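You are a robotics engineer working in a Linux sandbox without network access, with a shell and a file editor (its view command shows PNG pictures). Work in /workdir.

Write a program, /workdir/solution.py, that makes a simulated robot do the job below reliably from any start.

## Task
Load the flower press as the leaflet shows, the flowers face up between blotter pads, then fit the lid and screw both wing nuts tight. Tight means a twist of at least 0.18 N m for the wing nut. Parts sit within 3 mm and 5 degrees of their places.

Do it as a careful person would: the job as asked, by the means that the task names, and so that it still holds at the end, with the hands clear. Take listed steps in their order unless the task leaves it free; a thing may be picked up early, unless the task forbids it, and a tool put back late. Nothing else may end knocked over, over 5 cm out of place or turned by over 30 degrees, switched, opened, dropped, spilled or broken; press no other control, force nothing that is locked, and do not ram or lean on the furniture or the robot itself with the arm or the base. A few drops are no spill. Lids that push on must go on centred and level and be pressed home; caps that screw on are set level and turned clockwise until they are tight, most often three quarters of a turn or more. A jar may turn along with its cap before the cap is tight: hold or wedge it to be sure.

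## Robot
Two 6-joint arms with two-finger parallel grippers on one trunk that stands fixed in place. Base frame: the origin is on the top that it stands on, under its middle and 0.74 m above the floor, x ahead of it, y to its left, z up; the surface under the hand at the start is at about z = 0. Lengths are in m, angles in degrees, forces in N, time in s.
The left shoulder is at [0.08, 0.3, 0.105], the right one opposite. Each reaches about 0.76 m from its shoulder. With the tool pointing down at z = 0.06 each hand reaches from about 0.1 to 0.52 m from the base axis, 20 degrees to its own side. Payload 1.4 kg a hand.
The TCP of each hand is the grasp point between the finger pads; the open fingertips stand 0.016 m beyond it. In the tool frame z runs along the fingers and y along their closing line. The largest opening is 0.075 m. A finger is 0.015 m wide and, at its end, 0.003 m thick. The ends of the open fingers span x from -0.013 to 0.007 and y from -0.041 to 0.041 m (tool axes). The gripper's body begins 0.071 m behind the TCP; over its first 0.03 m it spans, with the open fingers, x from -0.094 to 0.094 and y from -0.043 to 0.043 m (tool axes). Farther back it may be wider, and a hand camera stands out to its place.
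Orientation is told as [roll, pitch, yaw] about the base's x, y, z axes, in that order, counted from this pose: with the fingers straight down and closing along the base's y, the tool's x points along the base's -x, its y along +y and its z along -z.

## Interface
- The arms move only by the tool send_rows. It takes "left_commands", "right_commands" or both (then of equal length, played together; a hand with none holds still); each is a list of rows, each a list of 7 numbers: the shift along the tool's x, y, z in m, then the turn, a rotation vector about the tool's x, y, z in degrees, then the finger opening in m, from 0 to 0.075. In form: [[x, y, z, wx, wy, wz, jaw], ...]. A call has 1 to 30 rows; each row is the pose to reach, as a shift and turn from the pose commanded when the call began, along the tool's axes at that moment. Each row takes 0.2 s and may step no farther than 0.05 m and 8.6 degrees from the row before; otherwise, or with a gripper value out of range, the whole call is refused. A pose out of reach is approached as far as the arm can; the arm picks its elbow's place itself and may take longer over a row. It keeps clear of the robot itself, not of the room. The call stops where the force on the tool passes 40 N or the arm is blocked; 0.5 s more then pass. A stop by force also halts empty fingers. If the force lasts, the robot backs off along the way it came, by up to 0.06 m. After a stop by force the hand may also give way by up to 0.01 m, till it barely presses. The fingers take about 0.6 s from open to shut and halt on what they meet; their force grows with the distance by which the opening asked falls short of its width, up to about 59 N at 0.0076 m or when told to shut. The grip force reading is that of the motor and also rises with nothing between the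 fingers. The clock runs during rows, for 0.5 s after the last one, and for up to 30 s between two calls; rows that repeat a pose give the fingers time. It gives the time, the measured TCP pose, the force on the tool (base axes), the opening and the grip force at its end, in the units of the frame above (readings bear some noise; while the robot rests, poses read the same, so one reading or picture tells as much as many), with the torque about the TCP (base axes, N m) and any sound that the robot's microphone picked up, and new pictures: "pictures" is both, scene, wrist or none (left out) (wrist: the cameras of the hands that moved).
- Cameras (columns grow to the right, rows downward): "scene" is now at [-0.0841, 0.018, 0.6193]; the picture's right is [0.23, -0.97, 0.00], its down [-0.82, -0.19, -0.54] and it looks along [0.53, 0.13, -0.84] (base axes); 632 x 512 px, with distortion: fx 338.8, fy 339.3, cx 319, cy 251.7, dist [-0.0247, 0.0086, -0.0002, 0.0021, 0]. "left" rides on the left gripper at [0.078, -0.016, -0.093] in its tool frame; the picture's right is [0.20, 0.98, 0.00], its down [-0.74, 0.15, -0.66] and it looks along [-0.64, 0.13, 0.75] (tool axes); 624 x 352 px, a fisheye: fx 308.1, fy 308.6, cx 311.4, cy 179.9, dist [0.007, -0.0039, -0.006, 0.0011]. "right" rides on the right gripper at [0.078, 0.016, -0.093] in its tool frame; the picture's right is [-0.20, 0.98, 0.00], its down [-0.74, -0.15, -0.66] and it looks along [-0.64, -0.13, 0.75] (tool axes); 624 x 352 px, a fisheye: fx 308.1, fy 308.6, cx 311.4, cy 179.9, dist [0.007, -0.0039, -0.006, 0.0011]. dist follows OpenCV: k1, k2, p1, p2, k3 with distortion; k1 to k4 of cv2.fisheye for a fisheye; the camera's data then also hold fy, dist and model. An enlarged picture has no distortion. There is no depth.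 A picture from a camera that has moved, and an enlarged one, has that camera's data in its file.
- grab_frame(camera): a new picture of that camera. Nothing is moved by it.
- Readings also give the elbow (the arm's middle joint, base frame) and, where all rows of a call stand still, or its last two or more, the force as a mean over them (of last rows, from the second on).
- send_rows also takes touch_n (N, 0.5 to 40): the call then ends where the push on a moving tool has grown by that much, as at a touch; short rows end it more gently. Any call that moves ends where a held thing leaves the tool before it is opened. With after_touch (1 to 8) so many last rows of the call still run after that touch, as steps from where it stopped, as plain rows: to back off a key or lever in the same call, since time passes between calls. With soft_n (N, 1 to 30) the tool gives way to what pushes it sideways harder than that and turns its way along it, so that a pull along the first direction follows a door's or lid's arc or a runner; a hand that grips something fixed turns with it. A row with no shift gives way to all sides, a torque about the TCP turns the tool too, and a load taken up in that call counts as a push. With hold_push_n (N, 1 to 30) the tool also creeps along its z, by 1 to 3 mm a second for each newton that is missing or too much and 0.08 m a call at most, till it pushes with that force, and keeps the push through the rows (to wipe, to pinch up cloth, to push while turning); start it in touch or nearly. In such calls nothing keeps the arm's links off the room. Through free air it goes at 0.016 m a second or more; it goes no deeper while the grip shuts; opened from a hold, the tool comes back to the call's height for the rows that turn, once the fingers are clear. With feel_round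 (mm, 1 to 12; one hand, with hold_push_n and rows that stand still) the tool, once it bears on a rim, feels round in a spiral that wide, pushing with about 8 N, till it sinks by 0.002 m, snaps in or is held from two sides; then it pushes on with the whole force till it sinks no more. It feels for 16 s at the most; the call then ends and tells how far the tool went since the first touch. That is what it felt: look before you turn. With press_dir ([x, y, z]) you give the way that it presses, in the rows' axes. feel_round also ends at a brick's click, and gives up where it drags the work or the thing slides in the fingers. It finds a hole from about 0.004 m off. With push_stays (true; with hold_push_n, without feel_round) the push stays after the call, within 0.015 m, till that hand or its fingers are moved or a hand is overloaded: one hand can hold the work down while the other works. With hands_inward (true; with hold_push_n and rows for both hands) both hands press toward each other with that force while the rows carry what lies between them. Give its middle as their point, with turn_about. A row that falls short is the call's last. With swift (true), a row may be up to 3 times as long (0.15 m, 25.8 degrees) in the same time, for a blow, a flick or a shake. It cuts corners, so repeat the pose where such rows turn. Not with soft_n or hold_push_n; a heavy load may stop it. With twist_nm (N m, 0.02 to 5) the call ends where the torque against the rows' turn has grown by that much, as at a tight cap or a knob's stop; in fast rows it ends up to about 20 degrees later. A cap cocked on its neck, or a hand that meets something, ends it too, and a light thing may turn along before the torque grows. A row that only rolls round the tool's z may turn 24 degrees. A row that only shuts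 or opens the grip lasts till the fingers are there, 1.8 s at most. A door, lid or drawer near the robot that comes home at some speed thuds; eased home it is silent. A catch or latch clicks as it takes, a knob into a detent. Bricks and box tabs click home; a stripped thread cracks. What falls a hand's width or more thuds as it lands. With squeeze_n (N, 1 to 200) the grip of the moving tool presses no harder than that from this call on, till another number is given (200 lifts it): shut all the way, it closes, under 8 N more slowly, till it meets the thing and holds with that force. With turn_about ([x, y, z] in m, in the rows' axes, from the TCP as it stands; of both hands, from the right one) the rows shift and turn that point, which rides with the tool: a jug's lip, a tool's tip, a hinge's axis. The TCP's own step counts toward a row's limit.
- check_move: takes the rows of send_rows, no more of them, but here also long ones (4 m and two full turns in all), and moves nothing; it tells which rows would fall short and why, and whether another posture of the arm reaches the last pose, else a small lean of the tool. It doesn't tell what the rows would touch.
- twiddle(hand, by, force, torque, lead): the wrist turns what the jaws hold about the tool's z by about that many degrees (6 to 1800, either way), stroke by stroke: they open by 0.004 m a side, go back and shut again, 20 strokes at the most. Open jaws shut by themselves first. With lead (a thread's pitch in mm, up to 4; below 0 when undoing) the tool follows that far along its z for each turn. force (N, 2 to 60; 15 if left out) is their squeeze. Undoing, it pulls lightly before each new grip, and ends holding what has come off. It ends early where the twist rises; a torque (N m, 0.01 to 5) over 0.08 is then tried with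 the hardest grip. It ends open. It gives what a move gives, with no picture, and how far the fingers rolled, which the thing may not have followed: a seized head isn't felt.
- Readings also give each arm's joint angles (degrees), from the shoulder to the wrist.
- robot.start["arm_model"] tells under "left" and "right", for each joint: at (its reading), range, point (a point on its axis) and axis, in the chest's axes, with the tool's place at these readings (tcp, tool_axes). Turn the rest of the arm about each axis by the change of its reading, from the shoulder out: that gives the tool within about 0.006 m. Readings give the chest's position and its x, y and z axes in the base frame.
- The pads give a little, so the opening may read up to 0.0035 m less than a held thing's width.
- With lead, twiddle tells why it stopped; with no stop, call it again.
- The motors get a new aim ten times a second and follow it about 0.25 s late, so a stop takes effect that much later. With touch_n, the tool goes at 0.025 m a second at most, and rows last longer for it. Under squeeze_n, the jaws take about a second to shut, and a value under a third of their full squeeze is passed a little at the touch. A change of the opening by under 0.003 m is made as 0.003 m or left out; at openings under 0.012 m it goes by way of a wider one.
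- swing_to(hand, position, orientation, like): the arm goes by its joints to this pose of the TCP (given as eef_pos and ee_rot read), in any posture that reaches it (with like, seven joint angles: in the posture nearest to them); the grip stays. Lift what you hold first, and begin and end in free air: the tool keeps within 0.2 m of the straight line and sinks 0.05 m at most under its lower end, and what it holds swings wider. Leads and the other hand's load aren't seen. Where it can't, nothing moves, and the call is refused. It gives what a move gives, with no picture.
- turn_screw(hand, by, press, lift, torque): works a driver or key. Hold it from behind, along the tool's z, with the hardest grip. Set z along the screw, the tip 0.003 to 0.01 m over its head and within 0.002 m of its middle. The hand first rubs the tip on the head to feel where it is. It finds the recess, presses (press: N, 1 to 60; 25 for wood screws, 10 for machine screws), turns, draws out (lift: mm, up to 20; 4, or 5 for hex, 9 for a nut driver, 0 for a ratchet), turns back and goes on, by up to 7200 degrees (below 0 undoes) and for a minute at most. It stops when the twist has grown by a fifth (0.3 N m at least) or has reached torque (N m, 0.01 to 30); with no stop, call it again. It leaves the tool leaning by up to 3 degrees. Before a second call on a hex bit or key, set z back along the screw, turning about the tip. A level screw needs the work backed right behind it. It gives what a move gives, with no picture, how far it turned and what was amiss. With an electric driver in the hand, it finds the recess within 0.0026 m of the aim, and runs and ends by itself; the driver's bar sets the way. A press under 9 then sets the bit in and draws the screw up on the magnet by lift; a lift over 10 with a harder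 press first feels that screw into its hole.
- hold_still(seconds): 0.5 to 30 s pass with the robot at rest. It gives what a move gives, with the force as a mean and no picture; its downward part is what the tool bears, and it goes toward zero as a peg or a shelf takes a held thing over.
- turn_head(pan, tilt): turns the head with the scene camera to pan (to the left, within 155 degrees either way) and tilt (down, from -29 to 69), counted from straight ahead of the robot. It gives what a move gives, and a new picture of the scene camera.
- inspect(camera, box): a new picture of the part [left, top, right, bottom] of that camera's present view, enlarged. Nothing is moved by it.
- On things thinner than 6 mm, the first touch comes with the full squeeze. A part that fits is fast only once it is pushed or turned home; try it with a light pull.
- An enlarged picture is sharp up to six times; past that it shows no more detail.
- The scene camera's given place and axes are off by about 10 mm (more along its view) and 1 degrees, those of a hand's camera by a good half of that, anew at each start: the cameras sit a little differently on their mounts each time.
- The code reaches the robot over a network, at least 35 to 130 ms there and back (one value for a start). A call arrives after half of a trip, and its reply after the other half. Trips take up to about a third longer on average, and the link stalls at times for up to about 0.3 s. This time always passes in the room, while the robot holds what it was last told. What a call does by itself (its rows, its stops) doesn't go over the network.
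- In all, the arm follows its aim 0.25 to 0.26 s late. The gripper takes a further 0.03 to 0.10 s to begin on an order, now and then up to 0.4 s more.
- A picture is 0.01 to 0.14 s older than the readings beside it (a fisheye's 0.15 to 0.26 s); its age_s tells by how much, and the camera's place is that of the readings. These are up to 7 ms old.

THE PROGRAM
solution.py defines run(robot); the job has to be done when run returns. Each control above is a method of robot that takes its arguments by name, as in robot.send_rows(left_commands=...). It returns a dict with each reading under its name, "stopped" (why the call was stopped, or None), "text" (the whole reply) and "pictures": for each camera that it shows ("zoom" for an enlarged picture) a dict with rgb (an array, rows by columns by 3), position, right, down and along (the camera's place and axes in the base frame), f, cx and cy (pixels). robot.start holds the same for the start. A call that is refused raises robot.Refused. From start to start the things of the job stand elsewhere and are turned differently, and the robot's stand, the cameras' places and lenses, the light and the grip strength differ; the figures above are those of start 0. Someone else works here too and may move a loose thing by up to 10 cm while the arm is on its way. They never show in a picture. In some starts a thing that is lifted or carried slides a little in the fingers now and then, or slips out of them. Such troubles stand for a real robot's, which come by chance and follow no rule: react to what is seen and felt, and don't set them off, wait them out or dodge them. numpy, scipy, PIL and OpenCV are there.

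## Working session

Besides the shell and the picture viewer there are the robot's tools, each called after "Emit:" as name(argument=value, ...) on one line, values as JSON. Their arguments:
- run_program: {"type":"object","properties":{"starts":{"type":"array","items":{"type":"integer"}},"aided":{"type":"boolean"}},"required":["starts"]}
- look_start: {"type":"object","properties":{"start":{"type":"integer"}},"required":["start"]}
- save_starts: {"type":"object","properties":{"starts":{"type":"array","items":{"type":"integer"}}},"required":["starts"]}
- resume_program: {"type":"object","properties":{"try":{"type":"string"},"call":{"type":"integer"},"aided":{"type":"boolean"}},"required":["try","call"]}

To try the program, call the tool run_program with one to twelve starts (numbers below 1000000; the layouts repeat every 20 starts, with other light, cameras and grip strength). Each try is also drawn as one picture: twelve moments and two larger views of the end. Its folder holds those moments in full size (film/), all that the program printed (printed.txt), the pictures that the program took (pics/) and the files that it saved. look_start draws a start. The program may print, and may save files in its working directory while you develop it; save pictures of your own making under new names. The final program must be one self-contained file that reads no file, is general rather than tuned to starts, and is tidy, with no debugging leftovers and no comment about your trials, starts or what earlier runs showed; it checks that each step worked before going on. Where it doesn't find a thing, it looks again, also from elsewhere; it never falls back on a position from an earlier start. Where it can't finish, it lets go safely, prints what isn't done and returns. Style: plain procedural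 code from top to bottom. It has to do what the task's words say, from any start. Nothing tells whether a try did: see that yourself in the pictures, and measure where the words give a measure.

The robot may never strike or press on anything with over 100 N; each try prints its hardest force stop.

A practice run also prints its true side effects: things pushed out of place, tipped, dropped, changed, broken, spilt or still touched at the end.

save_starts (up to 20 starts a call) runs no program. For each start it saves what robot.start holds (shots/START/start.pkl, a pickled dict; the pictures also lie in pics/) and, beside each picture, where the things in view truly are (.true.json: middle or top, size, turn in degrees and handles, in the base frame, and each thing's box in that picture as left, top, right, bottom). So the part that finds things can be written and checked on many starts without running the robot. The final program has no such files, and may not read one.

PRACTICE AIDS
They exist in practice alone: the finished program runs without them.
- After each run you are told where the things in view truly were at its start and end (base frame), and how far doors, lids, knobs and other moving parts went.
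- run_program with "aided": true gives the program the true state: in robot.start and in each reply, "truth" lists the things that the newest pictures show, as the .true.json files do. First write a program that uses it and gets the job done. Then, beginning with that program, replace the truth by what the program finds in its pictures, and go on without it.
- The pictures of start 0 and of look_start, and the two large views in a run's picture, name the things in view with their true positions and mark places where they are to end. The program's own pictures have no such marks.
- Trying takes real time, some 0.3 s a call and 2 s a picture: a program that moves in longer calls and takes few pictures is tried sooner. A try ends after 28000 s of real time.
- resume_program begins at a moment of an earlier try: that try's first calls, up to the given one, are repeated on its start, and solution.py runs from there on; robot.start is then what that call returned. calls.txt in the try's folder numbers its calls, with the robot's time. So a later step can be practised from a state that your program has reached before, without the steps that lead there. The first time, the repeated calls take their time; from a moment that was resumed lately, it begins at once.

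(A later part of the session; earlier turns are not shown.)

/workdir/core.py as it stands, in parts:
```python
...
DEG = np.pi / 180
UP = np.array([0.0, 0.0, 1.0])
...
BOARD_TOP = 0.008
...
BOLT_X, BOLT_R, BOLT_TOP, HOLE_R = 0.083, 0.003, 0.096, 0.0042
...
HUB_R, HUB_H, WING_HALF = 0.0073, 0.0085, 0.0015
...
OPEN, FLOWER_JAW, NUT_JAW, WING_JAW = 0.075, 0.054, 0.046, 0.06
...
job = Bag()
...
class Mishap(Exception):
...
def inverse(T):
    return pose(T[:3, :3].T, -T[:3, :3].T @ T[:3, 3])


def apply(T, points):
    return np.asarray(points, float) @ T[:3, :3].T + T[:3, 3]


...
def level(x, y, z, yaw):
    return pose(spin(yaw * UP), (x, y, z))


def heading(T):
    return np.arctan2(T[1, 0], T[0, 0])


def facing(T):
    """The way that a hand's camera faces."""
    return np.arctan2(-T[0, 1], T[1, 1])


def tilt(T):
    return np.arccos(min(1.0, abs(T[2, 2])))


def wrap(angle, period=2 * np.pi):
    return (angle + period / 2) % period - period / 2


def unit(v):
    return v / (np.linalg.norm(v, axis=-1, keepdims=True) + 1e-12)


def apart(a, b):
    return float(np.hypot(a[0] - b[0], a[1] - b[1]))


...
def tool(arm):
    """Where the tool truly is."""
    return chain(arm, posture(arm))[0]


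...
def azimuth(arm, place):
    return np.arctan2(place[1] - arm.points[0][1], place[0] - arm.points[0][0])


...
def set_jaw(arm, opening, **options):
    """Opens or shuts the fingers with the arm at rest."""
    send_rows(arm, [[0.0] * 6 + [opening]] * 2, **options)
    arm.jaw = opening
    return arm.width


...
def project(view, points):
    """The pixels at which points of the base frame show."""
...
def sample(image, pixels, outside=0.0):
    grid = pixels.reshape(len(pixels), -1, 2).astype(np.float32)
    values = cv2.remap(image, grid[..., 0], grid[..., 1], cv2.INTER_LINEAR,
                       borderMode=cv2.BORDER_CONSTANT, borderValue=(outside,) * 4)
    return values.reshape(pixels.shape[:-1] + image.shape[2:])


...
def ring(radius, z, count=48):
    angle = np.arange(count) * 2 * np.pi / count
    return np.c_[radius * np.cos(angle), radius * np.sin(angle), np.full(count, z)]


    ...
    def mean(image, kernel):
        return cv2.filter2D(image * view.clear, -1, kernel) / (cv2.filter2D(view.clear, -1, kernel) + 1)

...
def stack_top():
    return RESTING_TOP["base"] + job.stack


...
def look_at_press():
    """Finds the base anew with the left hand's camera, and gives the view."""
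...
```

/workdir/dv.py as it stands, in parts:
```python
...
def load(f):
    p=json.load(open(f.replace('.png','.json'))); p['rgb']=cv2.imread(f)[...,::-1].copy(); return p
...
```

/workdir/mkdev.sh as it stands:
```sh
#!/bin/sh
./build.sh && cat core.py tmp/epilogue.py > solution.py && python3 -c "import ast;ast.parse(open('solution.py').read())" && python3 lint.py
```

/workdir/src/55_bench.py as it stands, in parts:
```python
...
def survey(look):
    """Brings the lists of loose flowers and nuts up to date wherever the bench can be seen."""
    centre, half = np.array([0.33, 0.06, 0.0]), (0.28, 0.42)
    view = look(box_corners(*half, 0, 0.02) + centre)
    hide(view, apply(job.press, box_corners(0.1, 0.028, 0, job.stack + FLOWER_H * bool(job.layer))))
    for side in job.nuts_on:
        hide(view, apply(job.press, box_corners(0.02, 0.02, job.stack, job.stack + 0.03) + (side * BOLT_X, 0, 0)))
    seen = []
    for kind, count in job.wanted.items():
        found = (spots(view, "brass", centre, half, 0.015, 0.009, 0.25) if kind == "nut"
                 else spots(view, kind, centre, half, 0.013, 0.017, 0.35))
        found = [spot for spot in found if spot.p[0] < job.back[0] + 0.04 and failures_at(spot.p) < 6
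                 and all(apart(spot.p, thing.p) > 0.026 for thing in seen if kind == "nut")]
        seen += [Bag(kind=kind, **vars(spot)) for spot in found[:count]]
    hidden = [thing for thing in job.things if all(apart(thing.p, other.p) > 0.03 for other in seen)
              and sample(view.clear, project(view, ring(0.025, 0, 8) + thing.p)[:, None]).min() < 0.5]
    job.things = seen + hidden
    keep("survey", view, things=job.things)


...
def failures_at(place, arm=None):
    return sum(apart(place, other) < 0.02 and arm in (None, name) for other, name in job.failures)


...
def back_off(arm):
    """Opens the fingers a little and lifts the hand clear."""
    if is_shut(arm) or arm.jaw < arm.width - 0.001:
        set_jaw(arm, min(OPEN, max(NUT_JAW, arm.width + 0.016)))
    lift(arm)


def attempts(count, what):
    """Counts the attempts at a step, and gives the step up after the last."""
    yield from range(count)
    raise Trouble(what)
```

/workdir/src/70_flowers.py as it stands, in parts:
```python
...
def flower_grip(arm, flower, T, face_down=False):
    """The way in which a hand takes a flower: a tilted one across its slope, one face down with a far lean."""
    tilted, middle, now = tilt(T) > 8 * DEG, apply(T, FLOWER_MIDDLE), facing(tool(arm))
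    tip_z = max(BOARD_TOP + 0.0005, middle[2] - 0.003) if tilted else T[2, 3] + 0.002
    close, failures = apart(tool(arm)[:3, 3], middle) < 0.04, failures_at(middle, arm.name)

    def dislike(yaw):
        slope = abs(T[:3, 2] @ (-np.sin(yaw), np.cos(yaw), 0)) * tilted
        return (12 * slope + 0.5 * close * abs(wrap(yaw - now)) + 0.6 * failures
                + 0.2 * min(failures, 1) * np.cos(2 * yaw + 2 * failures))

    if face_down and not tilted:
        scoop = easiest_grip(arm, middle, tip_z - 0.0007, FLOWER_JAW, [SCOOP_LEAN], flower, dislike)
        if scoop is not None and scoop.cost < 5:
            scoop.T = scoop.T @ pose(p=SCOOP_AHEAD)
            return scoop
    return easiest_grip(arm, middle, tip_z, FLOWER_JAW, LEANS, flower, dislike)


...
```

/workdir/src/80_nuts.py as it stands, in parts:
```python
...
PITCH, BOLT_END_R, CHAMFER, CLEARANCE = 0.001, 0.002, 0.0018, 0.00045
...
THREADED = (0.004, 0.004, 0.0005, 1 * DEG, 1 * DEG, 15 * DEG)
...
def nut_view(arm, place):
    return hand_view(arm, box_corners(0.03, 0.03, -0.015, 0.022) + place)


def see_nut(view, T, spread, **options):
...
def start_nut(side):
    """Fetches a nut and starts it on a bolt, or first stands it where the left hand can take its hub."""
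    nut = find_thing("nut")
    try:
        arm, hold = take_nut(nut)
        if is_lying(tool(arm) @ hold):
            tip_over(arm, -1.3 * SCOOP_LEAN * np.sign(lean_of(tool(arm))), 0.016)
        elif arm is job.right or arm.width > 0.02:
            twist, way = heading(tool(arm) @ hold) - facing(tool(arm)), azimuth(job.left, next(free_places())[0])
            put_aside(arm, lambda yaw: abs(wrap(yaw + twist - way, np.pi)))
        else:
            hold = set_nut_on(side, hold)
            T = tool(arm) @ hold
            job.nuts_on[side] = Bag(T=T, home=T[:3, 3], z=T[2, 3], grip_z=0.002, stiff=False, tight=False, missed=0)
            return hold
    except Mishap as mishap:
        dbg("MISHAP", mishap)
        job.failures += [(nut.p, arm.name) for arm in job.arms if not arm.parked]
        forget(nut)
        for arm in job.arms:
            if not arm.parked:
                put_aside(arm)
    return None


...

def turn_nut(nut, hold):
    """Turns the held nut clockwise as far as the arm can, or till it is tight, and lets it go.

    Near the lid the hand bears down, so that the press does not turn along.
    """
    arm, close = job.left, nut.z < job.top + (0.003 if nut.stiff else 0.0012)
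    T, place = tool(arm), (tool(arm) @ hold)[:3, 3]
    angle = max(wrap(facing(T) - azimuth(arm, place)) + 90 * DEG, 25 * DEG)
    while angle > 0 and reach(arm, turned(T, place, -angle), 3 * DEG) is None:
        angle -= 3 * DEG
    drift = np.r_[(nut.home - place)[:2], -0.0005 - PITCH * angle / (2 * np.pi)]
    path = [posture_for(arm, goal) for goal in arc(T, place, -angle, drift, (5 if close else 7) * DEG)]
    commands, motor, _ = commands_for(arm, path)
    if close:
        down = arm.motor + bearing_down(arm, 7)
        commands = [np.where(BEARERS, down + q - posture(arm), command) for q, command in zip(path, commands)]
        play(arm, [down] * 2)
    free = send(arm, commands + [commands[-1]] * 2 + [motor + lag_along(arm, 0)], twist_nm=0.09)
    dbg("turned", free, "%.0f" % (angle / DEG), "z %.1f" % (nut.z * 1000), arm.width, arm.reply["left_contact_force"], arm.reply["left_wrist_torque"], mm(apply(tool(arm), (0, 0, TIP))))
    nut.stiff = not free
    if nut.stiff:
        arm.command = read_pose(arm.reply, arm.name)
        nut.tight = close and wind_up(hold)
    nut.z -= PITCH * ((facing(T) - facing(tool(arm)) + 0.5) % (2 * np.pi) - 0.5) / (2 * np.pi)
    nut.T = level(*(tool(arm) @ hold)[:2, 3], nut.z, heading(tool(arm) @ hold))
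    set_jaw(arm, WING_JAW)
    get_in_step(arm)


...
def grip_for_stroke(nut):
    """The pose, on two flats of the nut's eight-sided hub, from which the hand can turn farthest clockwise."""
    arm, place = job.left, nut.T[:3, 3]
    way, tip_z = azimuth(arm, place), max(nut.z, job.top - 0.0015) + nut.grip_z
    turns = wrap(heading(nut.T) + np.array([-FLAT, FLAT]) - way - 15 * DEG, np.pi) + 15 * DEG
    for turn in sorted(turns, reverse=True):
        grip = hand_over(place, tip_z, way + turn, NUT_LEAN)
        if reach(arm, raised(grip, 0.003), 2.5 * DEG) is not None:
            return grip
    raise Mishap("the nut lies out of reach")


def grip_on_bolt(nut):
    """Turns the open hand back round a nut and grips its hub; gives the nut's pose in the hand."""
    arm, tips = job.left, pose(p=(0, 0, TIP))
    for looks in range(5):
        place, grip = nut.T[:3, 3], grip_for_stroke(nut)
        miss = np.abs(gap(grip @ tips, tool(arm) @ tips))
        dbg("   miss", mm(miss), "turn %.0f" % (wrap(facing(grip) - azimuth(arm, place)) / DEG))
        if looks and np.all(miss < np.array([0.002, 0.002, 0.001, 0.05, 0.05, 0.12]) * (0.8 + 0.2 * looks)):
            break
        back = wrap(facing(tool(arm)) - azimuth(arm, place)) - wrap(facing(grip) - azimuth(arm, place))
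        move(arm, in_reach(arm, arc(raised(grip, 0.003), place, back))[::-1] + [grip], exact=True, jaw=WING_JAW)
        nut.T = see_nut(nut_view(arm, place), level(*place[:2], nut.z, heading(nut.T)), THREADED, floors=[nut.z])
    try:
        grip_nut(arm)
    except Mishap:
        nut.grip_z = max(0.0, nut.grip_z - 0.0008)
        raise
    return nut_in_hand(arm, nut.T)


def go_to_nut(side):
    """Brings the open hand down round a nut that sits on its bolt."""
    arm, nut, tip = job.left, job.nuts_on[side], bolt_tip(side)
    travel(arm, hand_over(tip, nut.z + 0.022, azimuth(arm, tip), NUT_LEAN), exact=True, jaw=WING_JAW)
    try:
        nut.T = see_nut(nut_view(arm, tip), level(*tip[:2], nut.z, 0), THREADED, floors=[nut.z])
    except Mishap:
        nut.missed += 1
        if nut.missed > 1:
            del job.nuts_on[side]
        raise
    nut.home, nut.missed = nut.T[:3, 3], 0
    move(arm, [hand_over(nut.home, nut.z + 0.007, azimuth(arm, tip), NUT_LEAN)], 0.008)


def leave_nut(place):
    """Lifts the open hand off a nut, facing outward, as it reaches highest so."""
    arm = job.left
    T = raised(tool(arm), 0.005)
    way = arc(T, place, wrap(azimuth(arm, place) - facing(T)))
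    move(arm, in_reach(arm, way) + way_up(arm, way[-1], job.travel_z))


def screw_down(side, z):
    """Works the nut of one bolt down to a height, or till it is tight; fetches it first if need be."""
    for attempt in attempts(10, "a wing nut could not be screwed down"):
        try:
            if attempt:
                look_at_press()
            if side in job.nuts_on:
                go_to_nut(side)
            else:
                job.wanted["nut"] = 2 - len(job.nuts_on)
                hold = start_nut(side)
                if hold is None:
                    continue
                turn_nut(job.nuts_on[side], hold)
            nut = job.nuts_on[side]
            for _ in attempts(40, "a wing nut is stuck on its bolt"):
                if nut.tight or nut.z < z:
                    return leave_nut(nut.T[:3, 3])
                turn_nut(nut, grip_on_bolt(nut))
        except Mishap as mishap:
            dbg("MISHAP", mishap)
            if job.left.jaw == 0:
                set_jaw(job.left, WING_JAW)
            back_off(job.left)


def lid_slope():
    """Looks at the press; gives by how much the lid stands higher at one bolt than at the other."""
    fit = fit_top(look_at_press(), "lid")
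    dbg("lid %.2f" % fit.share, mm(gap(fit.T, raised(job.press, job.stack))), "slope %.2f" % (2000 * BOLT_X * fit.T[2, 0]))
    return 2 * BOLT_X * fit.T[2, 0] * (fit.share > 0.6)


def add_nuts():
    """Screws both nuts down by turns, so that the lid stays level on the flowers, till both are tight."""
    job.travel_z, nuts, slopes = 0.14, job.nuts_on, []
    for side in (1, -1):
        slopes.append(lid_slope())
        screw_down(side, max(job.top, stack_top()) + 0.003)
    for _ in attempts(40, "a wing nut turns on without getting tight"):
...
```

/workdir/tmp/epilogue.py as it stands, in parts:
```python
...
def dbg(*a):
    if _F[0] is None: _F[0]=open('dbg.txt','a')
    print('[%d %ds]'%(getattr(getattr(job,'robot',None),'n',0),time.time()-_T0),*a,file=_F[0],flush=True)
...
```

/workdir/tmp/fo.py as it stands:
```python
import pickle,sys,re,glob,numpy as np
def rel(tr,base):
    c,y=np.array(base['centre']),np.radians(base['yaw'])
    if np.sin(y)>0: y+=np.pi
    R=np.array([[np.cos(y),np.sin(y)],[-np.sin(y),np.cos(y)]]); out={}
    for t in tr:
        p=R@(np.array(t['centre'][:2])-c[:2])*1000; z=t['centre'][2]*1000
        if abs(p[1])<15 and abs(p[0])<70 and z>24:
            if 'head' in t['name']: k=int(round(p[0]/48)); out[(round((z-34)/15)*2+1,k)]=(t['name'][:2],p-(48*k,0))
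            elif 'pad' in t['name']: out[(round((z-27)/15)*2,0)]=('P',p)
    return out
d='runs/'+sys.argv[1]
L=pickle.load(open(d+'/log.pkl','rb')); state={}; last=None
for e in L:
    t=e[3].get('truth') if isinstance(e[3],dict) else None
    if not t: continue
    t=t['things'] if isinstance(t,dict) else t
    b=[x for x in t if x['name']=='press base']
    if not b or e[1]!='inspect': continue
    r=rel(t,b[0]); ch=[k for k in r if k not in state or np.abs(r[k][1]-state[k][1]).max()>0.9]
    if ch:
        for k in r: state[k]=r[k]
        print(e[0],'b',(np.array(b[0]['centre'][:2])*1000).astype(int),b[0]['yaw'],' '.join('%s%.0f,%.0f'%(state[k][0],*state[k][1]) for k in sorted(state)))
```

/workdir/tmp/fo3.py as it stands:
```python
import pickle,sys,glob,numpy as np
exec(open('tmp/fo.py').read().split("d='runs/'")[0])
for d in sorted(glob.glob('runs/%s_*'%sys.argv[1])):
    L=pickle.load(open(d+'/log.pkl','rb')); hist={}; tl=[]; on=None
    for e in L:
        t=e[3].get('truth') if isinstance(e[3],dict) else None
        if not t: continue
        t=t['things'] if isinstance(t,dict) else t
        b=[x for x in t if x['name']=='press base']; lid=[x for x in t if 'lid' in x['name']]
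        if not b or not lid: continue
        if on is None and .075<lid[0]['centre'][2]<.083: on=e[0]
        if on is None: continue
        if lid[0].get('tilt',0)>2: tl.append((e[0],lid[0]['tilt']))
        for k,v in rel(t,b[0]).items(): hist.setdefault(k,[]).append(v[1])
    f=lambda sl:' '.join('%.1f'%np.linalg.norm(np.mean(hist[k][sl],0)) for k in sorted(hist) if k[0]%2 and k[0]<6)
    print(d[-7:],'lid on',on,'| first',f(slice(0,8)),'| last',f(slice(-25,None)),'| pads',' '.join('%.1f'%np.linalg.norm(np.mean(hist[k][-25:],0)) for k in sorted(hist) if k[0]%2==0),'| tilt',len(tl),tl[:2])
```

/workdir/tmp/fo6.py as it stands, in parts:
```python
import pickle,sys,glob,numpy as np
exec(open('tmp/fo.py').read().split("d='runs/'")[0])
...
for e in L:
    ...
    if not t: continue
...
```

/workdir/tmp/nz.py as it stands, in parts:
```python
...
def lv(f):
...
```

```bash
cd /workdir; python3 tmp/fo3.py 040 | cut -c1-220; python3 tmp/fo6.py 040_start45 400 900 | cut -c1-200 | awk 'NR%3==0' | head -70
```

```text
start40 lid on 464 | first 1.0 0.0 0.0 0.0 1.0 2.2 0.0 1.4 1.0 | last 2.3 1.4 1.7 1.2 1.4 2.1 1.2 0.0 2.7 | pads 2.5 2.1 1.3 2.2 | tilt 0 []
start41 lid on 422 | first 1.0 1.0 1.0 1.4 1.4 1.0 1.0 1.0 1.0 | last 1.0 0.7 1.0 1.8 0.8 0.3 1.3 0.7 5.4 | pads 0.6 1.7 0.6 1.6 | tilt 0 []
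start42 lid on 437 | first 1.0 0.0 1.4 1.0 1.4 0.0 1.0 1.0 1.0 | last 0.6 0.6 1.9 1.7 1.6 1.8 0.9 1.1 1.9 | pads 1.1 1.6 1.1 1.7 | tilt 0 []
start43 lid on 433 | first 1.0 1.0 1.0 1.4 1.0 1.4 1.0 0.0 1.0 | last 0.3 0.5 0.9 0.5 0.5 0.6 0.5 0.2 1.4 | pads 0.6 1.0 0.4 1.2 | tilt 0 []
start44 lid on None | first  | last  | pads  | tilt 0 []
start45 lid on 481 | first 1.4 1.0 1.0 0.0 1.0 1.0 0.0 1.0 1.0 | last 0.8 1.0 0.5 2.0 1.0 0.5 3.1 0.5 0.7 | pads 1.4 0.5 0.5 1.4 | tilt 0 []
start46 lid on 427 | first 1.0 1.4 1.2 0.6 2.0 0.6 0.4 1.0 0.6 | last 1.3 1.1 0.5 2.0 1.0 1.9 1.9 4.8 5.5 | pads 0.5 1.6 0.8 2.0 | tilt 0 []
start47 lid on 491 | first 1.3 1.4 1.0 1.3 1.0 2.0 1.3 1.0 0.2 | last 0.5 1.2 2.8 1.9 1.0 2.5 2.1 1.7 2.0 | pads 1.4 1.2 1.4 1.9 | tilt 0 []
start48 lid on 552 | first 0.0 1.4 2.0 1.0 1.4 2.2 1.4 1.4 0.0 | last 1.9 1.4 1.5 1.4 1.4 2.5 1.4 1.1 1.4 | pads 1.8 1.8 0.6 1.1 | tilt 0 []
start49 lid on 410 | first 0.0 1.4 1.4 1.0 0.0 1.0 0.0 0.0 1.0 | last 0.2 1.1 0.9 0.9 1.0 0.3 0.4 1.0 0.7 | pads 0.1 0.5 0.5 1.4 | tilt 0 []
start50 lid on 382 | first 1.0 1.0 2.0 2.0 1.0 1.4 2.0 1.0 1.0 | last 0.3 1.4 5.9 3.0 2.0 0.7 8.7 1.0 2.3 | pads 1.0 0.0 0.0 1.4 | tilt 0 []
start51 lid on 412 | first 1.0 1.0 1.0 0.8 1.0 0.2 0.2 1.4 1.5 | last 1.0 1.0 0.7 2.0 2.2 1.4 2.6 2.2 1.7 | pads 1.0 2.0 1.7 2.2 | tilt 0 []
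420 send b[327 120] -90.0 lid [439 120  14] -90.0 t0 | y1,-1 y-1,0 y-1,-0 p-0,0 p0,1 p0,1 p-0,0 p1,1 p0,1 | 17/-154
470 send b[327 120] -90.0 lid [440 120  14] -90.0 t0 | y1,-1 y-1,0 y-1,-0 p-0,0 p0,1 p0,1 p-0,0 p-1,0 p-1,1 | 17/-154
474 send b[327 120] -90.0 lid [328 120 105] -90.0 t0 | y1,-1 y-1,0 y-1,-0 p-0,0 p0,1 p0,1 p-0,0 p-1,0 p-1,1 | 17/-154
479 send b[327 120] -90.0 lid [328 120  94] -90.0 t1 | y1,-1 y-1,0 y-1,-0 p-0,0 p0,1 p0,1 p-0,0 p-1,0 p-1,1 | 17/-154
503 send b[327 120] -90.0 lid [328 120  80] -90.0 t0 | y1,-1 y-1,0 y-1,-0 p-0,0 p0,1 p0,1 p-0,0 p-1,0 p0,1 | 129/-145
507 send b[327 120] -90.0 lid [328 120  80] -90.0 t0 | y1,-1 y-1,0 y-1,-0 p-0,0 p0,1 p0,1 p-0,0 p-1,0 p0,1 | 106/-144
512 send b[327 120] -90.0 lid [328 120  80] -90.0 t0 | y1,-1 y-1,0 y-1,-0 p-0,0 p0,1 p0,1 p-0,0 p-1,0 p0,1 | 118/-145
515 send b[327 120] -90.0 lid [328 120  80] -90.0 t0 | y1,-1 y-1,0 y-1,-0 p-0,0 p0,1 p0,1 p-0,0 p-1,0 p0,1 | 120/-145
518 send b[327 120] -90.0 lid [328 120  80] -90.0 t0 | y1,-1 y-1,0 y-1,-0 p-0,0 p0,1 p0,1 p-0,0 p-1,0 p0,1 | 105/-144
521 send b[327 120] -90.0 lid [328 120  80] -90.0 t0 | y1,-1 y-1,0 y-1,-0 p-0,0 p0,1 p0,1 p-0,0 p-1,0 p0,1 | 107/-144
525 send b[327 120] -90.0 lid [328 121  80] -90.0 t0 | y1,-1 y-1,0 y-1,-0 p-0,0 p0,1 p0,1 p-0,0 p-1,0 p0,1 | 124/-145
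529 send b[327 120] -90.0 lid [328 121  80] -90.0 t0 | y1,-1 y-1,0 y-1,-0 p-0,0 p0,1 p0,1 p-0,0 p-1,0 p0,1 | 118/-145
533 send b[322 120] -85.0 lid [321 119  80] -85.0 t0 | y2,0 y1,-1 y0,-0 p1,1 p1,1 p1,-0 p1,2 p1,-1 p1,-0 | 101/-162
543 send b[321 119] -85.0 lid [319 118  80] -85.0 t0 | y2,0 y1,-1 y0,-1 p1,2 p1,1 p1,-1 p1,2 p-0,-1 p1,-1 | 100/-155
554 send b[320 118] -86.0 lid [319 117  80] -86.0 t0 | y2,0 y1,-1 y0,-0 p1,1 p1,1 p1,-0 p1,2 p-0,-1 p1,-0 | 99/24
584 send b[320 117] -86.0 lid [318 117  80] -86.0 t0 | y2,0 y-0,-1 y0,-0 p-0,1 p1,1 p1,-0 p0,2 p-0,-1 p0,-0 | 99/-156
593 send b[318 117] -85.0 lid [316 118  80] -85.0 t0 | y-0,-1 y-1,-2 y-2,-1 p-1,1 p-1,1 p-1,-1 p-1,1 p-1,-1 p-1,-1 | 99/-155
602 send b[317 118] -85.0 lid [316 119  80] -85.0 t0 | y-0,0 y-1,-1 y-2,-0 p-1,2 p-1,1 p-1,-0 p-1,3 p-1,0 p-1,-0 | 99/-155
617 send b[317 119] -85.0 lid [316 119  80] -85.0 t0 | y1,1 y0,0 y-1,-0 p0,2 p0,2 p0,-0 p0,3 p-1,0 p0,-0 | 99/-155
626 send b[318 118] -86.0 lid [317 119  80] -86.0 t0 | y-0,0 y-1,-1 y-1,-0 p-1,1 p-1,1 p-1,-0 p-1,2 p-1,0 p-1,-0 | 99/-156
638 send b[317 118] -85.0 lid [316 119  80] -86.0 t0 | y-0,1 y-1,-1 y-1,-0 p-1,2 p-1,1 p-1,-0 p-1,3 p-1,0 p-1,-0 | 99/-155
651 send b[317 118] -85.0 lid [316 119  80] -86.0 t0 | y1,0 y-1,-1 y-1,-1 p0,2 p0,1 p0,-0 p-1,3 p-1,0 p-1,-1 | 98/24
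671 send b[316 119] -85.0 lid [314 119  81] -85.0 t0 | y1,0 y-0,-1 y-1,-1 p-0,1 p0,1 p0,-0 p0,2 p-0,-1 p0,-1 | 98/26
685 send b[314 120] -85.0 lid [313 120  81] -85.0 t0 | y1,0 y-0,-1 y-1,-0 p-0,1 p0,1 p0,-0 p0,2 p0,0 p0,-0 | 98/-156
696 send b[314 119] -85.0 lid [313 120  81] -85.0 t0 | y-0,0 y-1,-1 y-1,-0 p-1,1 p-1,1 p-1,-0 p-1,2 p-1,0 p-1,-0 | 97/24
710 send b[312 120] -84.0 lid [311 120  81] -85.0 t0 | y1,1 y-0,-1 y-1,0 p-0,2 p0,1 p0,-0 p0,3 p-1,0 p0,-0 | 97/24
738 send b[311 120] -85.0 lid [310 120  81] -85.0 t0 | y1,0 y-0,-1 y0,1 p-0,1 p0,1 p0,1 p0,3 p0,0 p0,1 | 97/-156
753 send b[311 120] -85.0 lid [310 120  81] -85.0 t0 | y1,0 y-0,-1 y0,1 p-0,1 p0,1 p0,1 p0,3 p0,0 p0,1 | 97/-156
768 send b[311 120] -84.0 lid [310 120  81] -85.0 t0 | y1,-0 y-0,-2 y-1,-1 p-0,1 p0,1 p0,-1 p0,3 p-1,-1 p0,-1 | 96/24
771 send b[311 120] -84.0 lid [310 120  81] -85.0 t0 | y1,-0 y-1,-1 y-1,-1 p-0,1 p0,1 p0,-1 p0,3 p-1,-1 p0,-1 | 96/24
786 send b[311 120] -84.0 lid [310 120  81] -85.0 t0 | y1,-0 y-0,-1 y0,-1 p-0,1 p0,1 p0,-1 p0,3 p0,0 p0,-1 | 96/-156
801 send b[311 120] -84.0 lid [309 120  81] -84.0 t0 | y1,-0 y-0,-1 y0,-1 p-0,1 p0,1 p0,-1 p-0,2 p-0,-1 p0,-1 | 96/-156
833 send b[311 120] -84.0 lid [310 120  80] -84.0 t0 | y1,-0 y-0,-1 y0,-0 p-0,1 p0,1 p0,-0 p0,3 p0,0 p0,-0 | 95/24
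845 send b[311 120] -84.0 lid [310 119  80] -84.0 t0 | y1,-0 y-0,-1 y0,-0 p-0,1 p0,1 p0,-0 p1,3 p0,0 p0,-0 | 95/26
849 send b[311 120] -84.0 lid [310 119  80] -84.0 t0 | y1,-0 y-0,-1 y0,-0 p1,1 p1,1 p1,-0 p1,3 p1,-0 p1,-0 | 95/-155
861 send b[311 120] -84.0 lid [310 119  80] -84.0 t0 | y1,-0 y-0,-1 y0,-0 p1,1 p1,1 p0,-0 p1,3 p1,-0 p1,-0 | 95/-155
877 send b[311 120] -84.0 lid [309 119  80] -84.0 t0 | y1,-0 y-0,-1 y0,-1 p-0,1 p0,1 p0,-1 p1,2 p-0,-1 p0,-1 | 95/168
896 send b[308 120] -86.0 lid [307 119  80] -86.0 t0 | y1,0 y-0,-1 y0,-0 p0,2 p0,1 p0,-0 p1,3 p0,0 p0,-0 | 95/166
```

```bash
cd /workdir; cat src/60_slabs.py; cat tmp/epilogue.py; cat strip.py
```

```text
# ---------------------------------------------------------------- the press, its pads and its lid

NEAR = (0.004, 0.004, 0.001, 0.3 * DEG, 0.3 * DEG, 2 * DEG)
ON_TOP = (0.003, 0.003, 0.003, 2 * DEG, 2 * DEG, 2 * DEG)
HELD = (0.006, 0.006, 0.004, 6 * DEG, 6 * DEG, 4 * DEG)


def set_press(T):
    """Notes the base's pose, with its x the way the left hand faces when it works there."""
    way = azimuth(job.left, T[:2, 3]) - 20 * DEG
    job.press = level(*T[:2, 3], RESTING_TOP["base"], way + wrap(heading(T) - way, np.pi))
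    job.bolts = np.vstack([np.linspace(apply(job.press, (side * BOLT_X, 0, 0)), bolt_tip(side), 13)
                           for side in (-1, 1)])


def stack_top():
    return RESTING_TOP["base"] + job.stack


def find_press():
    """Looks for a press that has been moved, by the slab on its top."""
    for look in lookouts():
        loose = [T for poses in job.slabs.values() for T in poses]
        for fit in find_slabs(look, job.top_kind, 2, loose, stack_top(), 0.45):
            if abs(fit.T[2, 3] - stack_top()) < 0.012:
                set_press(fit.T)
                park(job.right)
                return
    raise Trouble("the press was not found")


def look_at_press():
    """Finds the base anew with the left hand's camera, and gives the view."""
    arm = job.left
    park(job.right)
    for _ in attempts(3, "the press could not be made out"):
        goal = hand_over(apply(job.press, (-0.073, -0.02, 0)), job.travel_z - TIP, heading(job.press) + 11 * DEG)
        travel(arm, leaned(arm, goal, 30 * DEG) if reach(arm, goal) is None else goal, exact=True, jaw=OPEN)
        view = hand_view(arm, apply(job.press, box_corners(0.115, 0.05, -0.015, 0.075)))
        keep("press", view, T=job.press, stack=job.stack)
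        rim = Bag(**vars(view))
        if job.stack:
            hide(rim, apply(job.press, box_corners(0.1, 0.028, 0, job.stack + FLOWER_H)), 4)
        for side in job.nuts_on:
            hide(rim, apply(job.press, box_corners(0.017, 0.017, job.stack, job.stack + 0.028) + (side * BOLT_X, 0, 0)))
        for spread, searches in ((NEAR, SEARCH), (3 * np.array(NEAR), WIDE_SEARCH)):
            fit = fit_slab(rim, "base", job.press, spread, searches, bolts_from=job.stack)
            dbg("press %.2f" % fit.share, fit.count, mm(gap(fit.T, job.press)))
            if fit.share > 0.7 and fit.count > 30:
                set_press(fit.T)
                return view
        find_press()


def next_slab(kind):
    """The pose of the loose pad or lid that is to go on next."""
    if not job.slabs[kind]:
        for look in lookouts():
            job.slabs[kind] = [fit.T for fit in find_slabs(look, kind, 1, [job.press])]
            if job.slabs[kind]:
                break
        else:
            raise Trouble("the %s was not found" % kind)
        park(job.right)
    job.slabs[kind].sort(key=lambda T: -T[0, 3])
    return job.slabs[kind].pop(0)


def over_press(kind, hold, underside):
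    """The tool's pose that holds the slab level and true to the bolts, with its underside at a height."""
    T = level(*job.press[:2, 3], underside + SLAB[kind][2], heading(job.press))
    return T @ level(0, 0, 0, 0 if hold[0, 0] < 0 else np.pi) @ inverse(hold)


def slab_grip(kind, T):
    """The pose in which the left hand best takes a resting slab across its width."""
    arm, points, options = job.left, obstacles(), []
    floor = BOARD_TOP if T[2, 3] - SLAB[kind][2] > 0.004 else 0.0
    slope = np.arcsin(T[2, 0]) * (tilt(T) > 2 * DEG)
    for yaw, sense in ((heading(T), 1), (heading(T) + np.pi, -1)):
        for shift in np.arange(-0.04, 0.041, 0.01):
            for lean in np.array([0, 7, 14, 21]) * DEG:
                place = apply(T, (shift, 0, 0))
                tip_z = max(place[2] - (0.0075 if kind == "pad" else 0.0095), floor + 0.0015)
                grip = hand_over(place, tip_z, yaw, lean + sense * slope)
                hover, down = (over_press(kind, inverse(grip) @ T, z) for z in (BOLT_TOP + 0.018, stack_top()))
                cost = (20 * abs(shift) + 3 * lean + 0.1 * abs(wrap(yaw - heading(job.press)))
                        + crowding(arm, grip, OPEN, points) + crowding(arm, down, OPEN, job.bolts)
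                        + 10 * (reach(arm, hover) is None))
                options.append(Bag(T=grip, cost=cost))
    grip = first_in_reach(arm, options, 4 * DEG)
    if grip is None:
        raise Mishap("the %s lies out of reach" % kind)
    dbg("grip cost %.1f" % grip.cost, mm(apply(inverse(T), grip.T[:3, 3])), "tilt %.0f yaw %.0f" % (tilt(grip.T) / DEG, facing(grip.T) / DEG))
    return grip.T


def holds_slab(kind):
    return job.left.jaw == 0 and abs(job.left.width - 2 * SLAB[kind][1] + 0.001) < 0.004


def take_slab(kind, T):
    """Picks up a pad or the lid; gives its pose in the hand and the pose in which it was taken."""
    arm, grip = job.left, slab_grip(kind, T)
    for looks in range(3):
        travel(arm, above(arm, grip, 0.035), exact=True, jaw=OPEN)
        view = hand_view(arm, apply(T, box_corners(0.11, 0.04, -0.005, 0.005)))
        fit = search_slab(view, kind, T, LOOSE)
        keep("take_" + kind, view, T0=T, T=fit.T)
        dbg("take", kind, "%.2f" % fit.share, fit.count, mm(gap(fit.T, T)))
        if fit.share < 0.65:
            raise Mishap("the %s is no longer where it was" % kind)
        T, grip = fit.T, slab_grip(kind, fit.T)
        if np.linalg.norm(gap(grip, tool(arm))[3:]) < 20 * DEG:
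            break
    approach(arm, grip, 0.0012, 0.016, span=0.04)
    set_jaw(arm, 0.0, squeeze_n=25)
    dbg("width", arm.width, arm.reply["left_grasp_force"])
    if not holds_slab(kind):
        raise Mishap("the %s was not gripped" % kind)
    return inverse(tool(arm)) @ T, tool(arm)


def slab_in_hand(kind, hold):
    """Looks how the held slab sits in the hand now."""
    arm, tip = job.left, pose(p=(0, 0, TIP - 0.004))
    if not holds_slab(kind):
        raise Mishap("the %s slipped out" % kind)
    view, fits = hand_view(arm, apply(tool(arm) @ hold, box_corners(0.115, 0.035, -0.015, 0.015))), []
    for shift, pitch in ((0, 0), (0, 9), (0, -9), (0.012, 0), (-0.012, 0), (0, 18), (0, -18)):
        slid = nudged(tip, np.array([shift, 0, 0, 0, pitch * DEG, 0])) @ inverse(tip)
        fits.append(fit_slab(view, kind, tool(arm) @ slid @ hold, HELD, WIDE_SEARCH))
        if fits[-1].share > 0.8:
            break
    fit = max(fits, key=lambda fit: fit.share)
    keep("held_" + kind, view, T0=tool(arm) @ hold, T=fit.T)
    dbg("held", kind, "%.2f" % fit.share, fit.count, len(fits), mm(gap(fit.T, tool(arm) @ hold)))
    if fit.share < 0.6:
        raise Mishap("the %s has slid in the hand" % kind)
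    return inverse(tool(arm)) @ fit.T


def swing_over(goal, **options):
    """Carries a held slab to a pose above the bolts; a wide turn is made well clear of the leaflet."""
    arm = job.left
    here, via = tool(arm), np.r_[arm.points[0][:2] + (0.25, 0.02), TRAVEL_Z + 0.004]
    way = way_up(arm, here, via[2])
    if abs(wrap(facing(here) - facing(goal))) > 45 * DEG:
        way += in_reach(arm, [pose(here[:3, :3], via), pose(goal[:3, :3], via)])
    move(arm, way + way_up(arm, goal, TRAVEL_Z)[::-1] + [goal], 0.025, **options)


def fit_over_bolts(kind, hold):
    """Carries the held slab to the press, threads it on both bolts and sets it down."""
    arm = job.left
    swing_over(above(arm, over_press(kind, hold, BOLT_TOP + 0.003), 0.011), exact=True)
    for attempt in range(6):
        hold = slab_in_hand(kind, hold)
        aside = np.r_[ring(0.0012 * (attempt > 1), 0, 4)[attempt % 4], 0, 0, 0]
        approach(arm, nudged(over_press(kind, hold, BOLT_TOP + 0.003), aside), 0.0005, 0.009, hold[:3, 3], BOLT_X)
        move(arm, [raised(tool(arm), -0.012)], 0.003)
        dbg("first", mm(gap(over_press(kind, hold, BOLT_TOP - 0.009) @ hold, tool(arm) @ hold)))
        hold = slab_in_hand(kind, hold)
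        if apply(tool(arm) @ hold, [(x, 0, -SLAB[kind][2]) for x in (-BOLT_X, BOLT_X)])[:, 2].max() < BOLT_TOP - 0.004:
            break
        dbg("MISSED")
        keep("scene_miss", scene_view(apply(job.press, box_corners(0.125, 0.06, -0.02, 0.08))), T=tool(arm) @ hold, press=job.press)
        again = above(arm, over_press(kind, hold, BOLT_TOP + 0.003), 0.011)
        move(arm, [raised(tool(arm), 0.015), again], 0.005, exact=True)
    else:
        raise Mishap("the %s would not go over the bolts" % kind)
    bed = job.top + (0.002 if job.stack == 0 else 0.0008 + FLOWER_H * bool(job.layer))
    move(arm, [raised(tool(arm), over_press(kind, hold, bed)[2, 3] - tool(arm)[2, 3])], 0.005)
    dbg("down", mm(gap(over_press(kind, hold, bed) @ hold, tool(arm) @ hold)))
    set_jaw(arm, 0.07)
    move(arm, [raised(tool(arm), 0.015)], 0.005)


def put_back(kind, grip):
    """Takes a slab that is still in the hand back to where it was picked up."""
    try:
        if holds_slab(kind):
            swing_over(raised(grip, 0.02))
            move(job.left, [raised(grip, 0.003)], 0.005)
    except Mishap:
        pass


def fit_top(view, kind):
    """Fits the slab on top of the stack. The lid's edges do not show against the base, nor behind a nut."""
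    top, view = raised(job.press, job.stack), Bag(**vars(view))
    if kind == "lid":
        face = covered(view, [box_corners(0.1, 0.024, -0.001, 0)], top)
        view.clear = view.clear * (face | ~covered(view, [box_corners(0.108, 0.043, -0.015, 0)], job.press))
        for x in (-BOLT_X, BOLT_X):
            hide(view, apply(top, np.vstack([ring(0.017, 0.02, 12), ring(0.012, 0, 12)]) + (x, 0, 0)))
    return fit_slab(view, kind, top, ON_TOP, holes=False)


def slab_is_on(kind):
    """Looks whether a new slab lies true on the stack, and notes it if so."""
    below = job.stack
    job.stack += SLAB[kind][2] + FLOWER_H * bool(job.layer)
    fit = fit_top(look_at_press(), kind)
    off = gap(fit.T, raised(job.press, job.stack))
    dbg("on top", kind, "%.2f" % fit.share, fit.count, mm(off))
    if fit.share < 0.7 or np.abs(off[:2]).max() > 0.004 or abs(off[2]) > 0.004 or tilt(fit.T) > 3 * DEG:
        job.stack = below
        return False
    job.top, job.top_kind, job.layer = fit.T[2, 3], kind, []
    return True


def add_slab(kind):
    """Puts a pad or the lid on the stack."""
    colour = job.layer and job.layer[0].kind
    for attempt in attempts(6, "the %s could not be fitted" % kind):
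        grip = None
        try:
            if attempt and colour:
                add_flowers(colour)
            elif attempt or job.stack == 0:
                look_at_press()
            hold, grip = take_slab(kind, next_slab(kind))
            fit_over_bolts(kind, hold)
        except Mishap as mishap:
            dbg("MISHAP", mishap)
            keep("scene_mishap", scene_view(box_corners(0.2, 0.3, 0, 0.02) + (0.33, 0.2, 0)))
            if grip is not None:
                put_back(kind, grip)
            back_off(job.left)
        if grip is not None and slab_is_on(kind):
            return




# ---------------------------------------------------------------- development log
import os, pickle, time, traceback
_T0, _F, _NV = time.time(), [None], [0]
class Rec:
    def __init__(s,robot):
        s.r=robot; s.start=robot.start; s.Refused=robot.Refused; s.n=0; s.log=[]
    def __getattr__(s,name):
        f=getattr(s.r,name)
        def g(**kw):
            r=f(**kw); s.n+=1
            s.log.append((s.n,name,kw,{k:v for k,v in r.items() if k not in('pictures','text')}))
            if r.get('stopped'): dbg('!! call',s.n,name,r.get('stopped'))
            return r
        return g
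def dbg(*a):
    if _F[0] is None: _F[0]=open('dbg.txt','a')
    print('[%d %ds]'%(getattr(getattr(job,'robot',None),'n',0),time.time()-_T0),*a,file=_F[0],flush=True)
def checkpoint(name):
    pickle.dump((job.robot.n,{k:v for k,v in vars(job).items() if k!='robot'}),open('ck_%s.pkl'%name,'wb')); dbg('CHECKPOINT',name)
def keep(tag,view,**kw):
    os.makedirs('views',exist_ok=True); _NV[0]+=1
    d={k:v for k,v in vars(view).items() if k in('lens','T')}; d['rgb']=(view.rgb-4).astype(np.uint8); d['clear']=view.clear>0.5
    d['tint']=(float(np.log(view.rgb[0,0,0]/view.rgb[0,0,1])-view.red[0,0]),float(np.log(view.rgb[0,0,1]/view.rgb[0,0,2])-view.yellow[0,0]))
    pickle.dump((d,kw),open('views/%04d_%03d_%s.pkl'%(job.robot.n,_NV[0],tag),'wb'))
def mm(g): return (np.asarray(g)*np.r_[[1000]*3,[1/DEG]*3][:len(g)]).round(2)
def _spy(name,fn):
    f=globals()[name]
    def g(*a,**k):
        r=f(*a,**k); fn(r,*a,**k); return r
    globals()[name]=g
_spy('take_stock',lambda r:(dbg('misfit',np.sort(job.misfit)[-6:].round(1),'median %.1f'%np.median(job.misfit)),checkpoint('cal')))
_spy('add_slab',lambda r,kind:checkpoint('%s%d'%(kind,round(job.stack*1000))))
_spy('add_flowers',lambda r,colour:checkpoint('%s_%d'%(colour,job.robot.n)))
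_sd=screw_down
def screw_down(side,z):
    dbg('SCREW',side,'%.1f'%(z*1000)); _sd(side,z); checkpoint('nut_%d'%job.robot.n)
_run=run
def run(robot):
    np.set_printoptions(precision=4,suppress=True,linewidth=200)
    R=Rec(robot)
    try: _run(R)
    except Exception: dbg(traceback.format_exc()); print(traceback.format_exc()[-300:])
    pickle.dump(R.log,open('log.pkl','wb')); dbg('end cpu',time.process_time())
"""core.py minus dbg()/keep() statements -> final.py"""
import ast,sys
src=open('core.py').read(); lines=src.split('\n'); tree=ast.parse(src); drop=set()
def isdbg(s):
    if isinstance(s,ast.Expr) and isinstance(s.value,ast.Call) and getattr(s.value.func,'id','') in('dbg','keep'): return True
    if isinstance(s,ast.If) and not s.orelse and all(isdbg(b) for b in s.body): return True
    return False
for n in ast.walk(tree):
    if isinstance(n,ast.stmt) and isdbg(n): drop|=set(range(n.lineno-1,n.end_lineno))
out='\n'.join(l for i,l in enumerate(lines) if i not in drop)
t=ast.parse(out)
# unused exception names
ls=out.split('\n')
for n in ast.walk(t):
    if isinstance(n,ast.ExceptHandler) and n.name and not any(isinstance(m,ast.Name) and m.id==n.name for b in n.body for m in ast.walk(b)):
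        ls[n.lineno-1]=ls[n.lineno-1].replace(' as '+n.name,'')
out='\n'.join(ls); ast.parse(out)
open('final.py','w').write(out)
for i,l in enumerate(ls):
    if len(l)>120: print('long',i+1,len(l))
    if 'dbg' in l or 'mm(' in l.replace('per_mm(','') or 'keep(' in l: print('left',i+1,l)
print(len(ls),'lines')
```

```bash
cd /workdir; cp -r src src_040; python3 - <<'E'
import re
p='src/80_nuts.py'; s=open(p).read()
def rep(a,b):
    global s
    assert s.count(a)==1,(s.count(a),a)
    s=s.replace(a,b)
rep('''            job.nuts_on[side] = Bag(T=T, home=T[:3, 3], z=T[2, 3], grip_z=0.002, stiff=False, tight=False, missed=0)
''','''            job.nuts_on[side] = Bag(T=T, home=T[:3, 3], z=T[2, 3], heights=T[2:3, 3], grip_z=0.0025, stiff=False,
                                    tight=False, missed=0)
''')
rep('''def turn_nut(nut, hold):
    """Turns the held nut clockwise as far as the arm can, or till it is tight, and lets it go.

    Near the lid the hand bears down, so that the press does not turn along.
    """
    arm, close = job.left, nut.z < job.top + (0.003 if nut.stiff else 0.0012)
    T, place = tool(arm), (tool(arm) @ hold)[:3, 3]
    angle = max(wrap(facing(T) - azimuth(arm, place)) + 90 * DEG, 25 * DEG)
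''','''def turn_nut(nut, hold, lowest):
    """Turns the held nut clockwise as far as the arm can, down to a height at most, and lets it go.

    Once the nut is on the lid the hand bears down, so that the press does not turn along.
    """
    arm, close = job.left, nut.z < stack_top() + (0.003 if nut.stiff else 0.0005)
    T, place = tool(arm), (tool(arm) @ hold)[:3, 3]
    angle = min(wrap(facing(T) - azimuth(arm, place)) + 90 * DEG, 2 * np.pi * (nut.z - lowest) / PITCH)
    angle = max(angle, 25 * DEG)
''')
rep('''    nut.z -= PITCH * ((facing(T) - facing(tool(arm)) + 0.5) % (2 * np.pi) - 0.5) / (2 * np.pi)
''','''    sunk = PITCH * ((facing(T) - facing(tool(arm)) + 0.5) % (2 * np.pi) - 0.5) / (2 * np.pi)
    nut.z, nut.heights = nut.z - sunk, nut.heights - sunk
''')
rep('''    way, tip_z = azimuth(arm, place), max(nut.z, job.top - 0.0015) + nut.grip_z
''','''    way, tip_z = azimuth(arm, place), max(nut.z, stack_top() - 0.0015) + nut.grip_z
''')
rep('''def grip_on_bolt(nut):
''','''def see_nut_on_bolt(nut, place):
    """Looks at a nut on its bolt. Its height shows by how deep the far rim of the bolt's end lies in the hub."""
    view, rim = nut_view(job.left, place), ring(BOLT_END_R, 0, 60)
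    nut.T = see_nut(view, level(*place[:2], nut.z, 0), THREADED, floors=[nut.z])
    rim = rim[rim @ unit((place - view.T[:3, 3]) * [1, 1, 0]) > 0.8 * BOLT_END_R]
    heights = nut.z + np.arange(-0.003, 0.002, 0.00005)
    rims = apply(nut.T, HUB_H * UP) + rim + (BOLT_TOP - HUB_H - heights)[:, None, None] * UP
    edge = gaussian_filter1d(sample(np.log(view.rgb[..., 2]), project(view, rims)).mean(1), 4, order=1)
    dbg("   height %.2f est %.2f edge %.2f" % (1000 * heights[edge.argmax()], 1000 * nut.z, edge.max()))
    if edge.max() > 0.1 and heights[edge.argmax()] > stack_top() + 0.001:
        nut.heights = np.r_[nut.heights[-4:], heights[edge.argmax()]]
        nut.z = np.median(nut.heights)


def grip_on_bolt(nut):
''')
rep('''        nut.T = see_nut(nut_view(arm, place), level(*place[:2], nut.z, heading(nut.T)), THREADED, floors=[nut.z])
''','''        see_nut_on_bolt(nut, place)
''')
rep('''        nut.T = see_nut(nut_view(arm, tip), level(*tip[:2], nut.z, 0), THREADED, floors=[nut.z])
''','''        see_nut_on_bolt(nut, np.r_[tip[:2], nut.z + 0.003])
''')
i=s.index('def screw_down(side, z):')
s=s[:i]+'''def screw_down(side, z):
    """Works the nut of one bolt down to just under a height, or till it is tight; fetches it first if need be."""
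    lowest = z - 0.00035
    for _ in attempts(10, "a wing nut could not be screwed down"):
        try:
            look_at_press()
            if side in job.nuts_on:
                go_to_nut(side)
            else:
                job.wanted["nut"] = 2 - len(job.nuts_on)
                hold = start_nut(side)
                if hold is None:
                    continue
                turn_nut(job.nuts_on[side], hold, lowest)
            nut = job.nuts_on[side]
            for _ in attempts(40, "a wing nut is stuck on its bolt"):
                if nut.tight or nut.z < z:
                    return leave_nut(nut.T[:3, 3])
                turn_nut(nut, grip_on_bolt(nut), lowest)
        except Mishap as mishap:
            dbg("MISHAP", mishap)
            if job.left.jaw == 0:
                set_jaw(job.left, WING_JAW)
            back_off(job.left)


def add_nuts():
    """Screws both nuts down till they are tight. They go by turns, as a lid that tilts would shift the flowers."""
    job.travel_z, nuts = 0.14, job.nuts_on
    for clearance in (0.0042, 0.0015):
        for side in (1, -1):
            screw_down(side, stack_top() + clearance)
    for _ in attempts(40, "a wing nut turns on without getting tight"):
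        loose = sorted((side for side in nuts if not nuts[side].tight), key=lambda side: nuts[side].z)
        if not loose:
            return
        aim = nuts[loose[0]].z - 0.00002 if len(loose) > 1 else nuts[loose[0]].z - 0.0003
        screw_down(loose[-1], aim)
'''
open(p,'w').write(s)

p='src/70_flowers.py'; s=open(p).read()
rep('''    tip_z = max(BOARD_TOP + 0.0005, middle[2] - 0.003) if tilted else T[2, 3] + 0.002
    close, failures = apart(tool(arm)[:3, 3], middle) < 0.04, failures_at(middle, arm.name)
''','''    close, failures = apart(tool(arm)[:3, 3], middle) < 0.04, failures_at(middle, arm.name)
    tip_z = max(0.002, middle[2] - 0.0033 - 0.0015 * (failures % 3)) if tilted else T[2, 3] + 0.002
''')
open(p,'w').write(s)
p='src/55_bench.py'; s=open(p).read()
rep('''and failures_at(spot.p) < 6
''','''and failures_at(spot.p) < 12 * spot.score
''')
open(p,'w').write(s)
E
grep -n "lid_slope\|job.top" src/80_nuts.py src/90_run.py; ./mkdev.sh; python3 strip.py; grep -h "^\[.*flower.*left\|^\[.*flower.*right" runs/040_start4[0-3]/dbg.txt | awk '{print $(NF-4)}' | head -0; grep -h "survey\|^nut" runs/040_start40/dbg.txt | head -3
```

```text
src/90_run.py:5:    job.stack, job.top, job.top_kind = 0.0, RESTING_TOP["base"], "base"
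unused: ['run']
long lines: []
2321 lines
```

```bash
cd /workdir; python3 - <<'E'
p='src/80_nuts.py'; s=open(p).read()
a='see_nut_on_bolt(nut, np.r_[tip[:2], nut.z + 0.003])'; assert a in s
open(p,'w').write(s.replace(a,'see_nut_on_bolt(nut, tip)'))
E
./mkdev.sh; cat > tmp/q2.py <<'E'
import sys; sys.path.insert(0,'/workdir'); sys.path.insert(0,'/workdir/tmp')
from dv import *
from nz import lv
import core
d='runs/040_start50'
J=pickle.load(open(sorted(glob.glob(d+'/ck_lid*.pkl'))[0],'rb'))[1]; vars(core.job).update(J)
core.keep=lambda *a,**k:None; core.dbg=lambda *a:print(*a) if 'height' in a[0] else None; core.mm=lambda g:0
nut=None
for f in sorted(glob.glob(d+'/views/*_nut.pkl')):
    v,kw=lv(f); T0=kw['T0']
    if not(0.08<T0[2,3]<0.1) or tilt(T0)>1e-6 or apply(inverse(J['press']),T0[:3,3])[0]<0: continue
    if nut is None: nut=Bag(z=T0[2,3],heights=T0[2:3,3]); last=T0[2,3]
    nut.z-=last-T0[2,3]; nut.heights=nut.heights-(last-T0[2,3]); last=T0[2,3]
    core.nut_view=lambda a,p:v
    core.see_nut_on_bolt(nut,T0[:3,3]); print('   reckoned %.2f -> %.2f'%(last*1000,nut.z*1000))
E
python3 tmp/q2.py | paste - - | head -40
```

```text
unused: ['run']
long lines: []
   height 91.28 est 93.23 edge 0.05	   reckoned 93.23 -> 93.23
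   height 91.33 est 93.23 edge 0.06	   reckoned 93.23 -> 93.23
   height 90.79 est 92.79 edge 0.05	   reckoned 92.79 -> 92.79
   height 90.79 est 92.79 edge 0.10	   reckoned 92.79 -> 91.79
   height 90.19 est 91.29 edge 0.07	   reckoned 92.29 -> 91.29
   height 90.14 est 91.29 edge 0.11	   reckoned 92.29 -> 90.29
   height 88.72 est 90.22 edge 0.06	   reckoned 92.22 -> 90.22
   height 89.97 est 90.22 edge 0.19	   reckoned 92.22 -> 90.15
   height 90.15 est 90.15 edge 0.14	   reckoned 92.22 -> 90.15
   height 90.35 est 90.15 edge 0.08	   reckoned 92.22 -> 90.15
   height 90.30 est 90.15 edge 0.06	   reckoned 92.22 -> 90.15
   height 89.71 est 89.71 edge 0.08	   reckoned 91.78 -> 89.71
   height 89.61 est 89.71 edge 0.12	   reckoned 91.78 -> 89.63
   height 88.98 est 89.13 edge 0.13	   reckoned 91.28 -> 89.10
   height 88.95 est 89.10 edge 0.14	   reckoned 91.28 -> 89.03
   height 88.48 est 88.53 edge 0.17	   reckoned 90.78 -> 88.48
   height 88.38 est 88.48 edge 0.17	   reckoned 90.78 -> 88.48
   height 87.93 est 87.98 edge 0.18	   reckoned 90.28 -> 87.96
   height 87.91 est 87.96 edge 0.19	   reckoned 90.28 -> 87.93
   height 87.38 est 87.43 edge 0.20	   reckoned 89.78 -> 87.41
   height 87.36 est 87.41 edge 0.20	   reckoned 89.78 -> 87.38
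   height 87.38 est 87.38 edge 0.21	   reckoned 89.78 -> 87.38
   height 86.88 est 86.88 edge 0.19	   reckoned 89.28 -> 86.88
   height 86.88 est 86.88 edge 0.20	   reckoned 89.28 -> 86.88
   height 86.53 est 86.38 edge 0.18	   reckoned 88.78 -> 86.38
   height 86.43 est 86.38 edge 0.17	   reckoned 88.78 -> 86.38
   height 86.48 est 86.38 edge 0.17	   reckoned 88.78 -> 86.38
   height 86.29 est 85.89 edge 0.08	   reckoned 88.29 -> 85.89
   height 85.99 est 85.89 edge 0.11	   reckoned 88.29 -> 85.89
   height 85.89 est 85.89 edge 0.11	   reckoned 88.29 -> 85.89
   height 85.64 est 85.39 edge 0.06	   reckoned 87.79 -> 85.39
   height 85.39 est 85.39 edge 0.11	   reckoned 87.79 -> 85.39
   height 85.44 est 85.39 edge 0.11	   reckoned 87.79 -> 85.39
   height 85.72 est 85.32 edge 0.09	   reckoned 87.72 -> 85.32
   height 85.45 est 84.90 edge 0.06	   reckoned 87.30 -> 84.90
   height 85.20 est 84.90 edge 0.12	   reckoned 87.30 -> 84.90
   height 85.25 est 84.90 edge 0.11	   reckoned 87.30 -> 84.90
```

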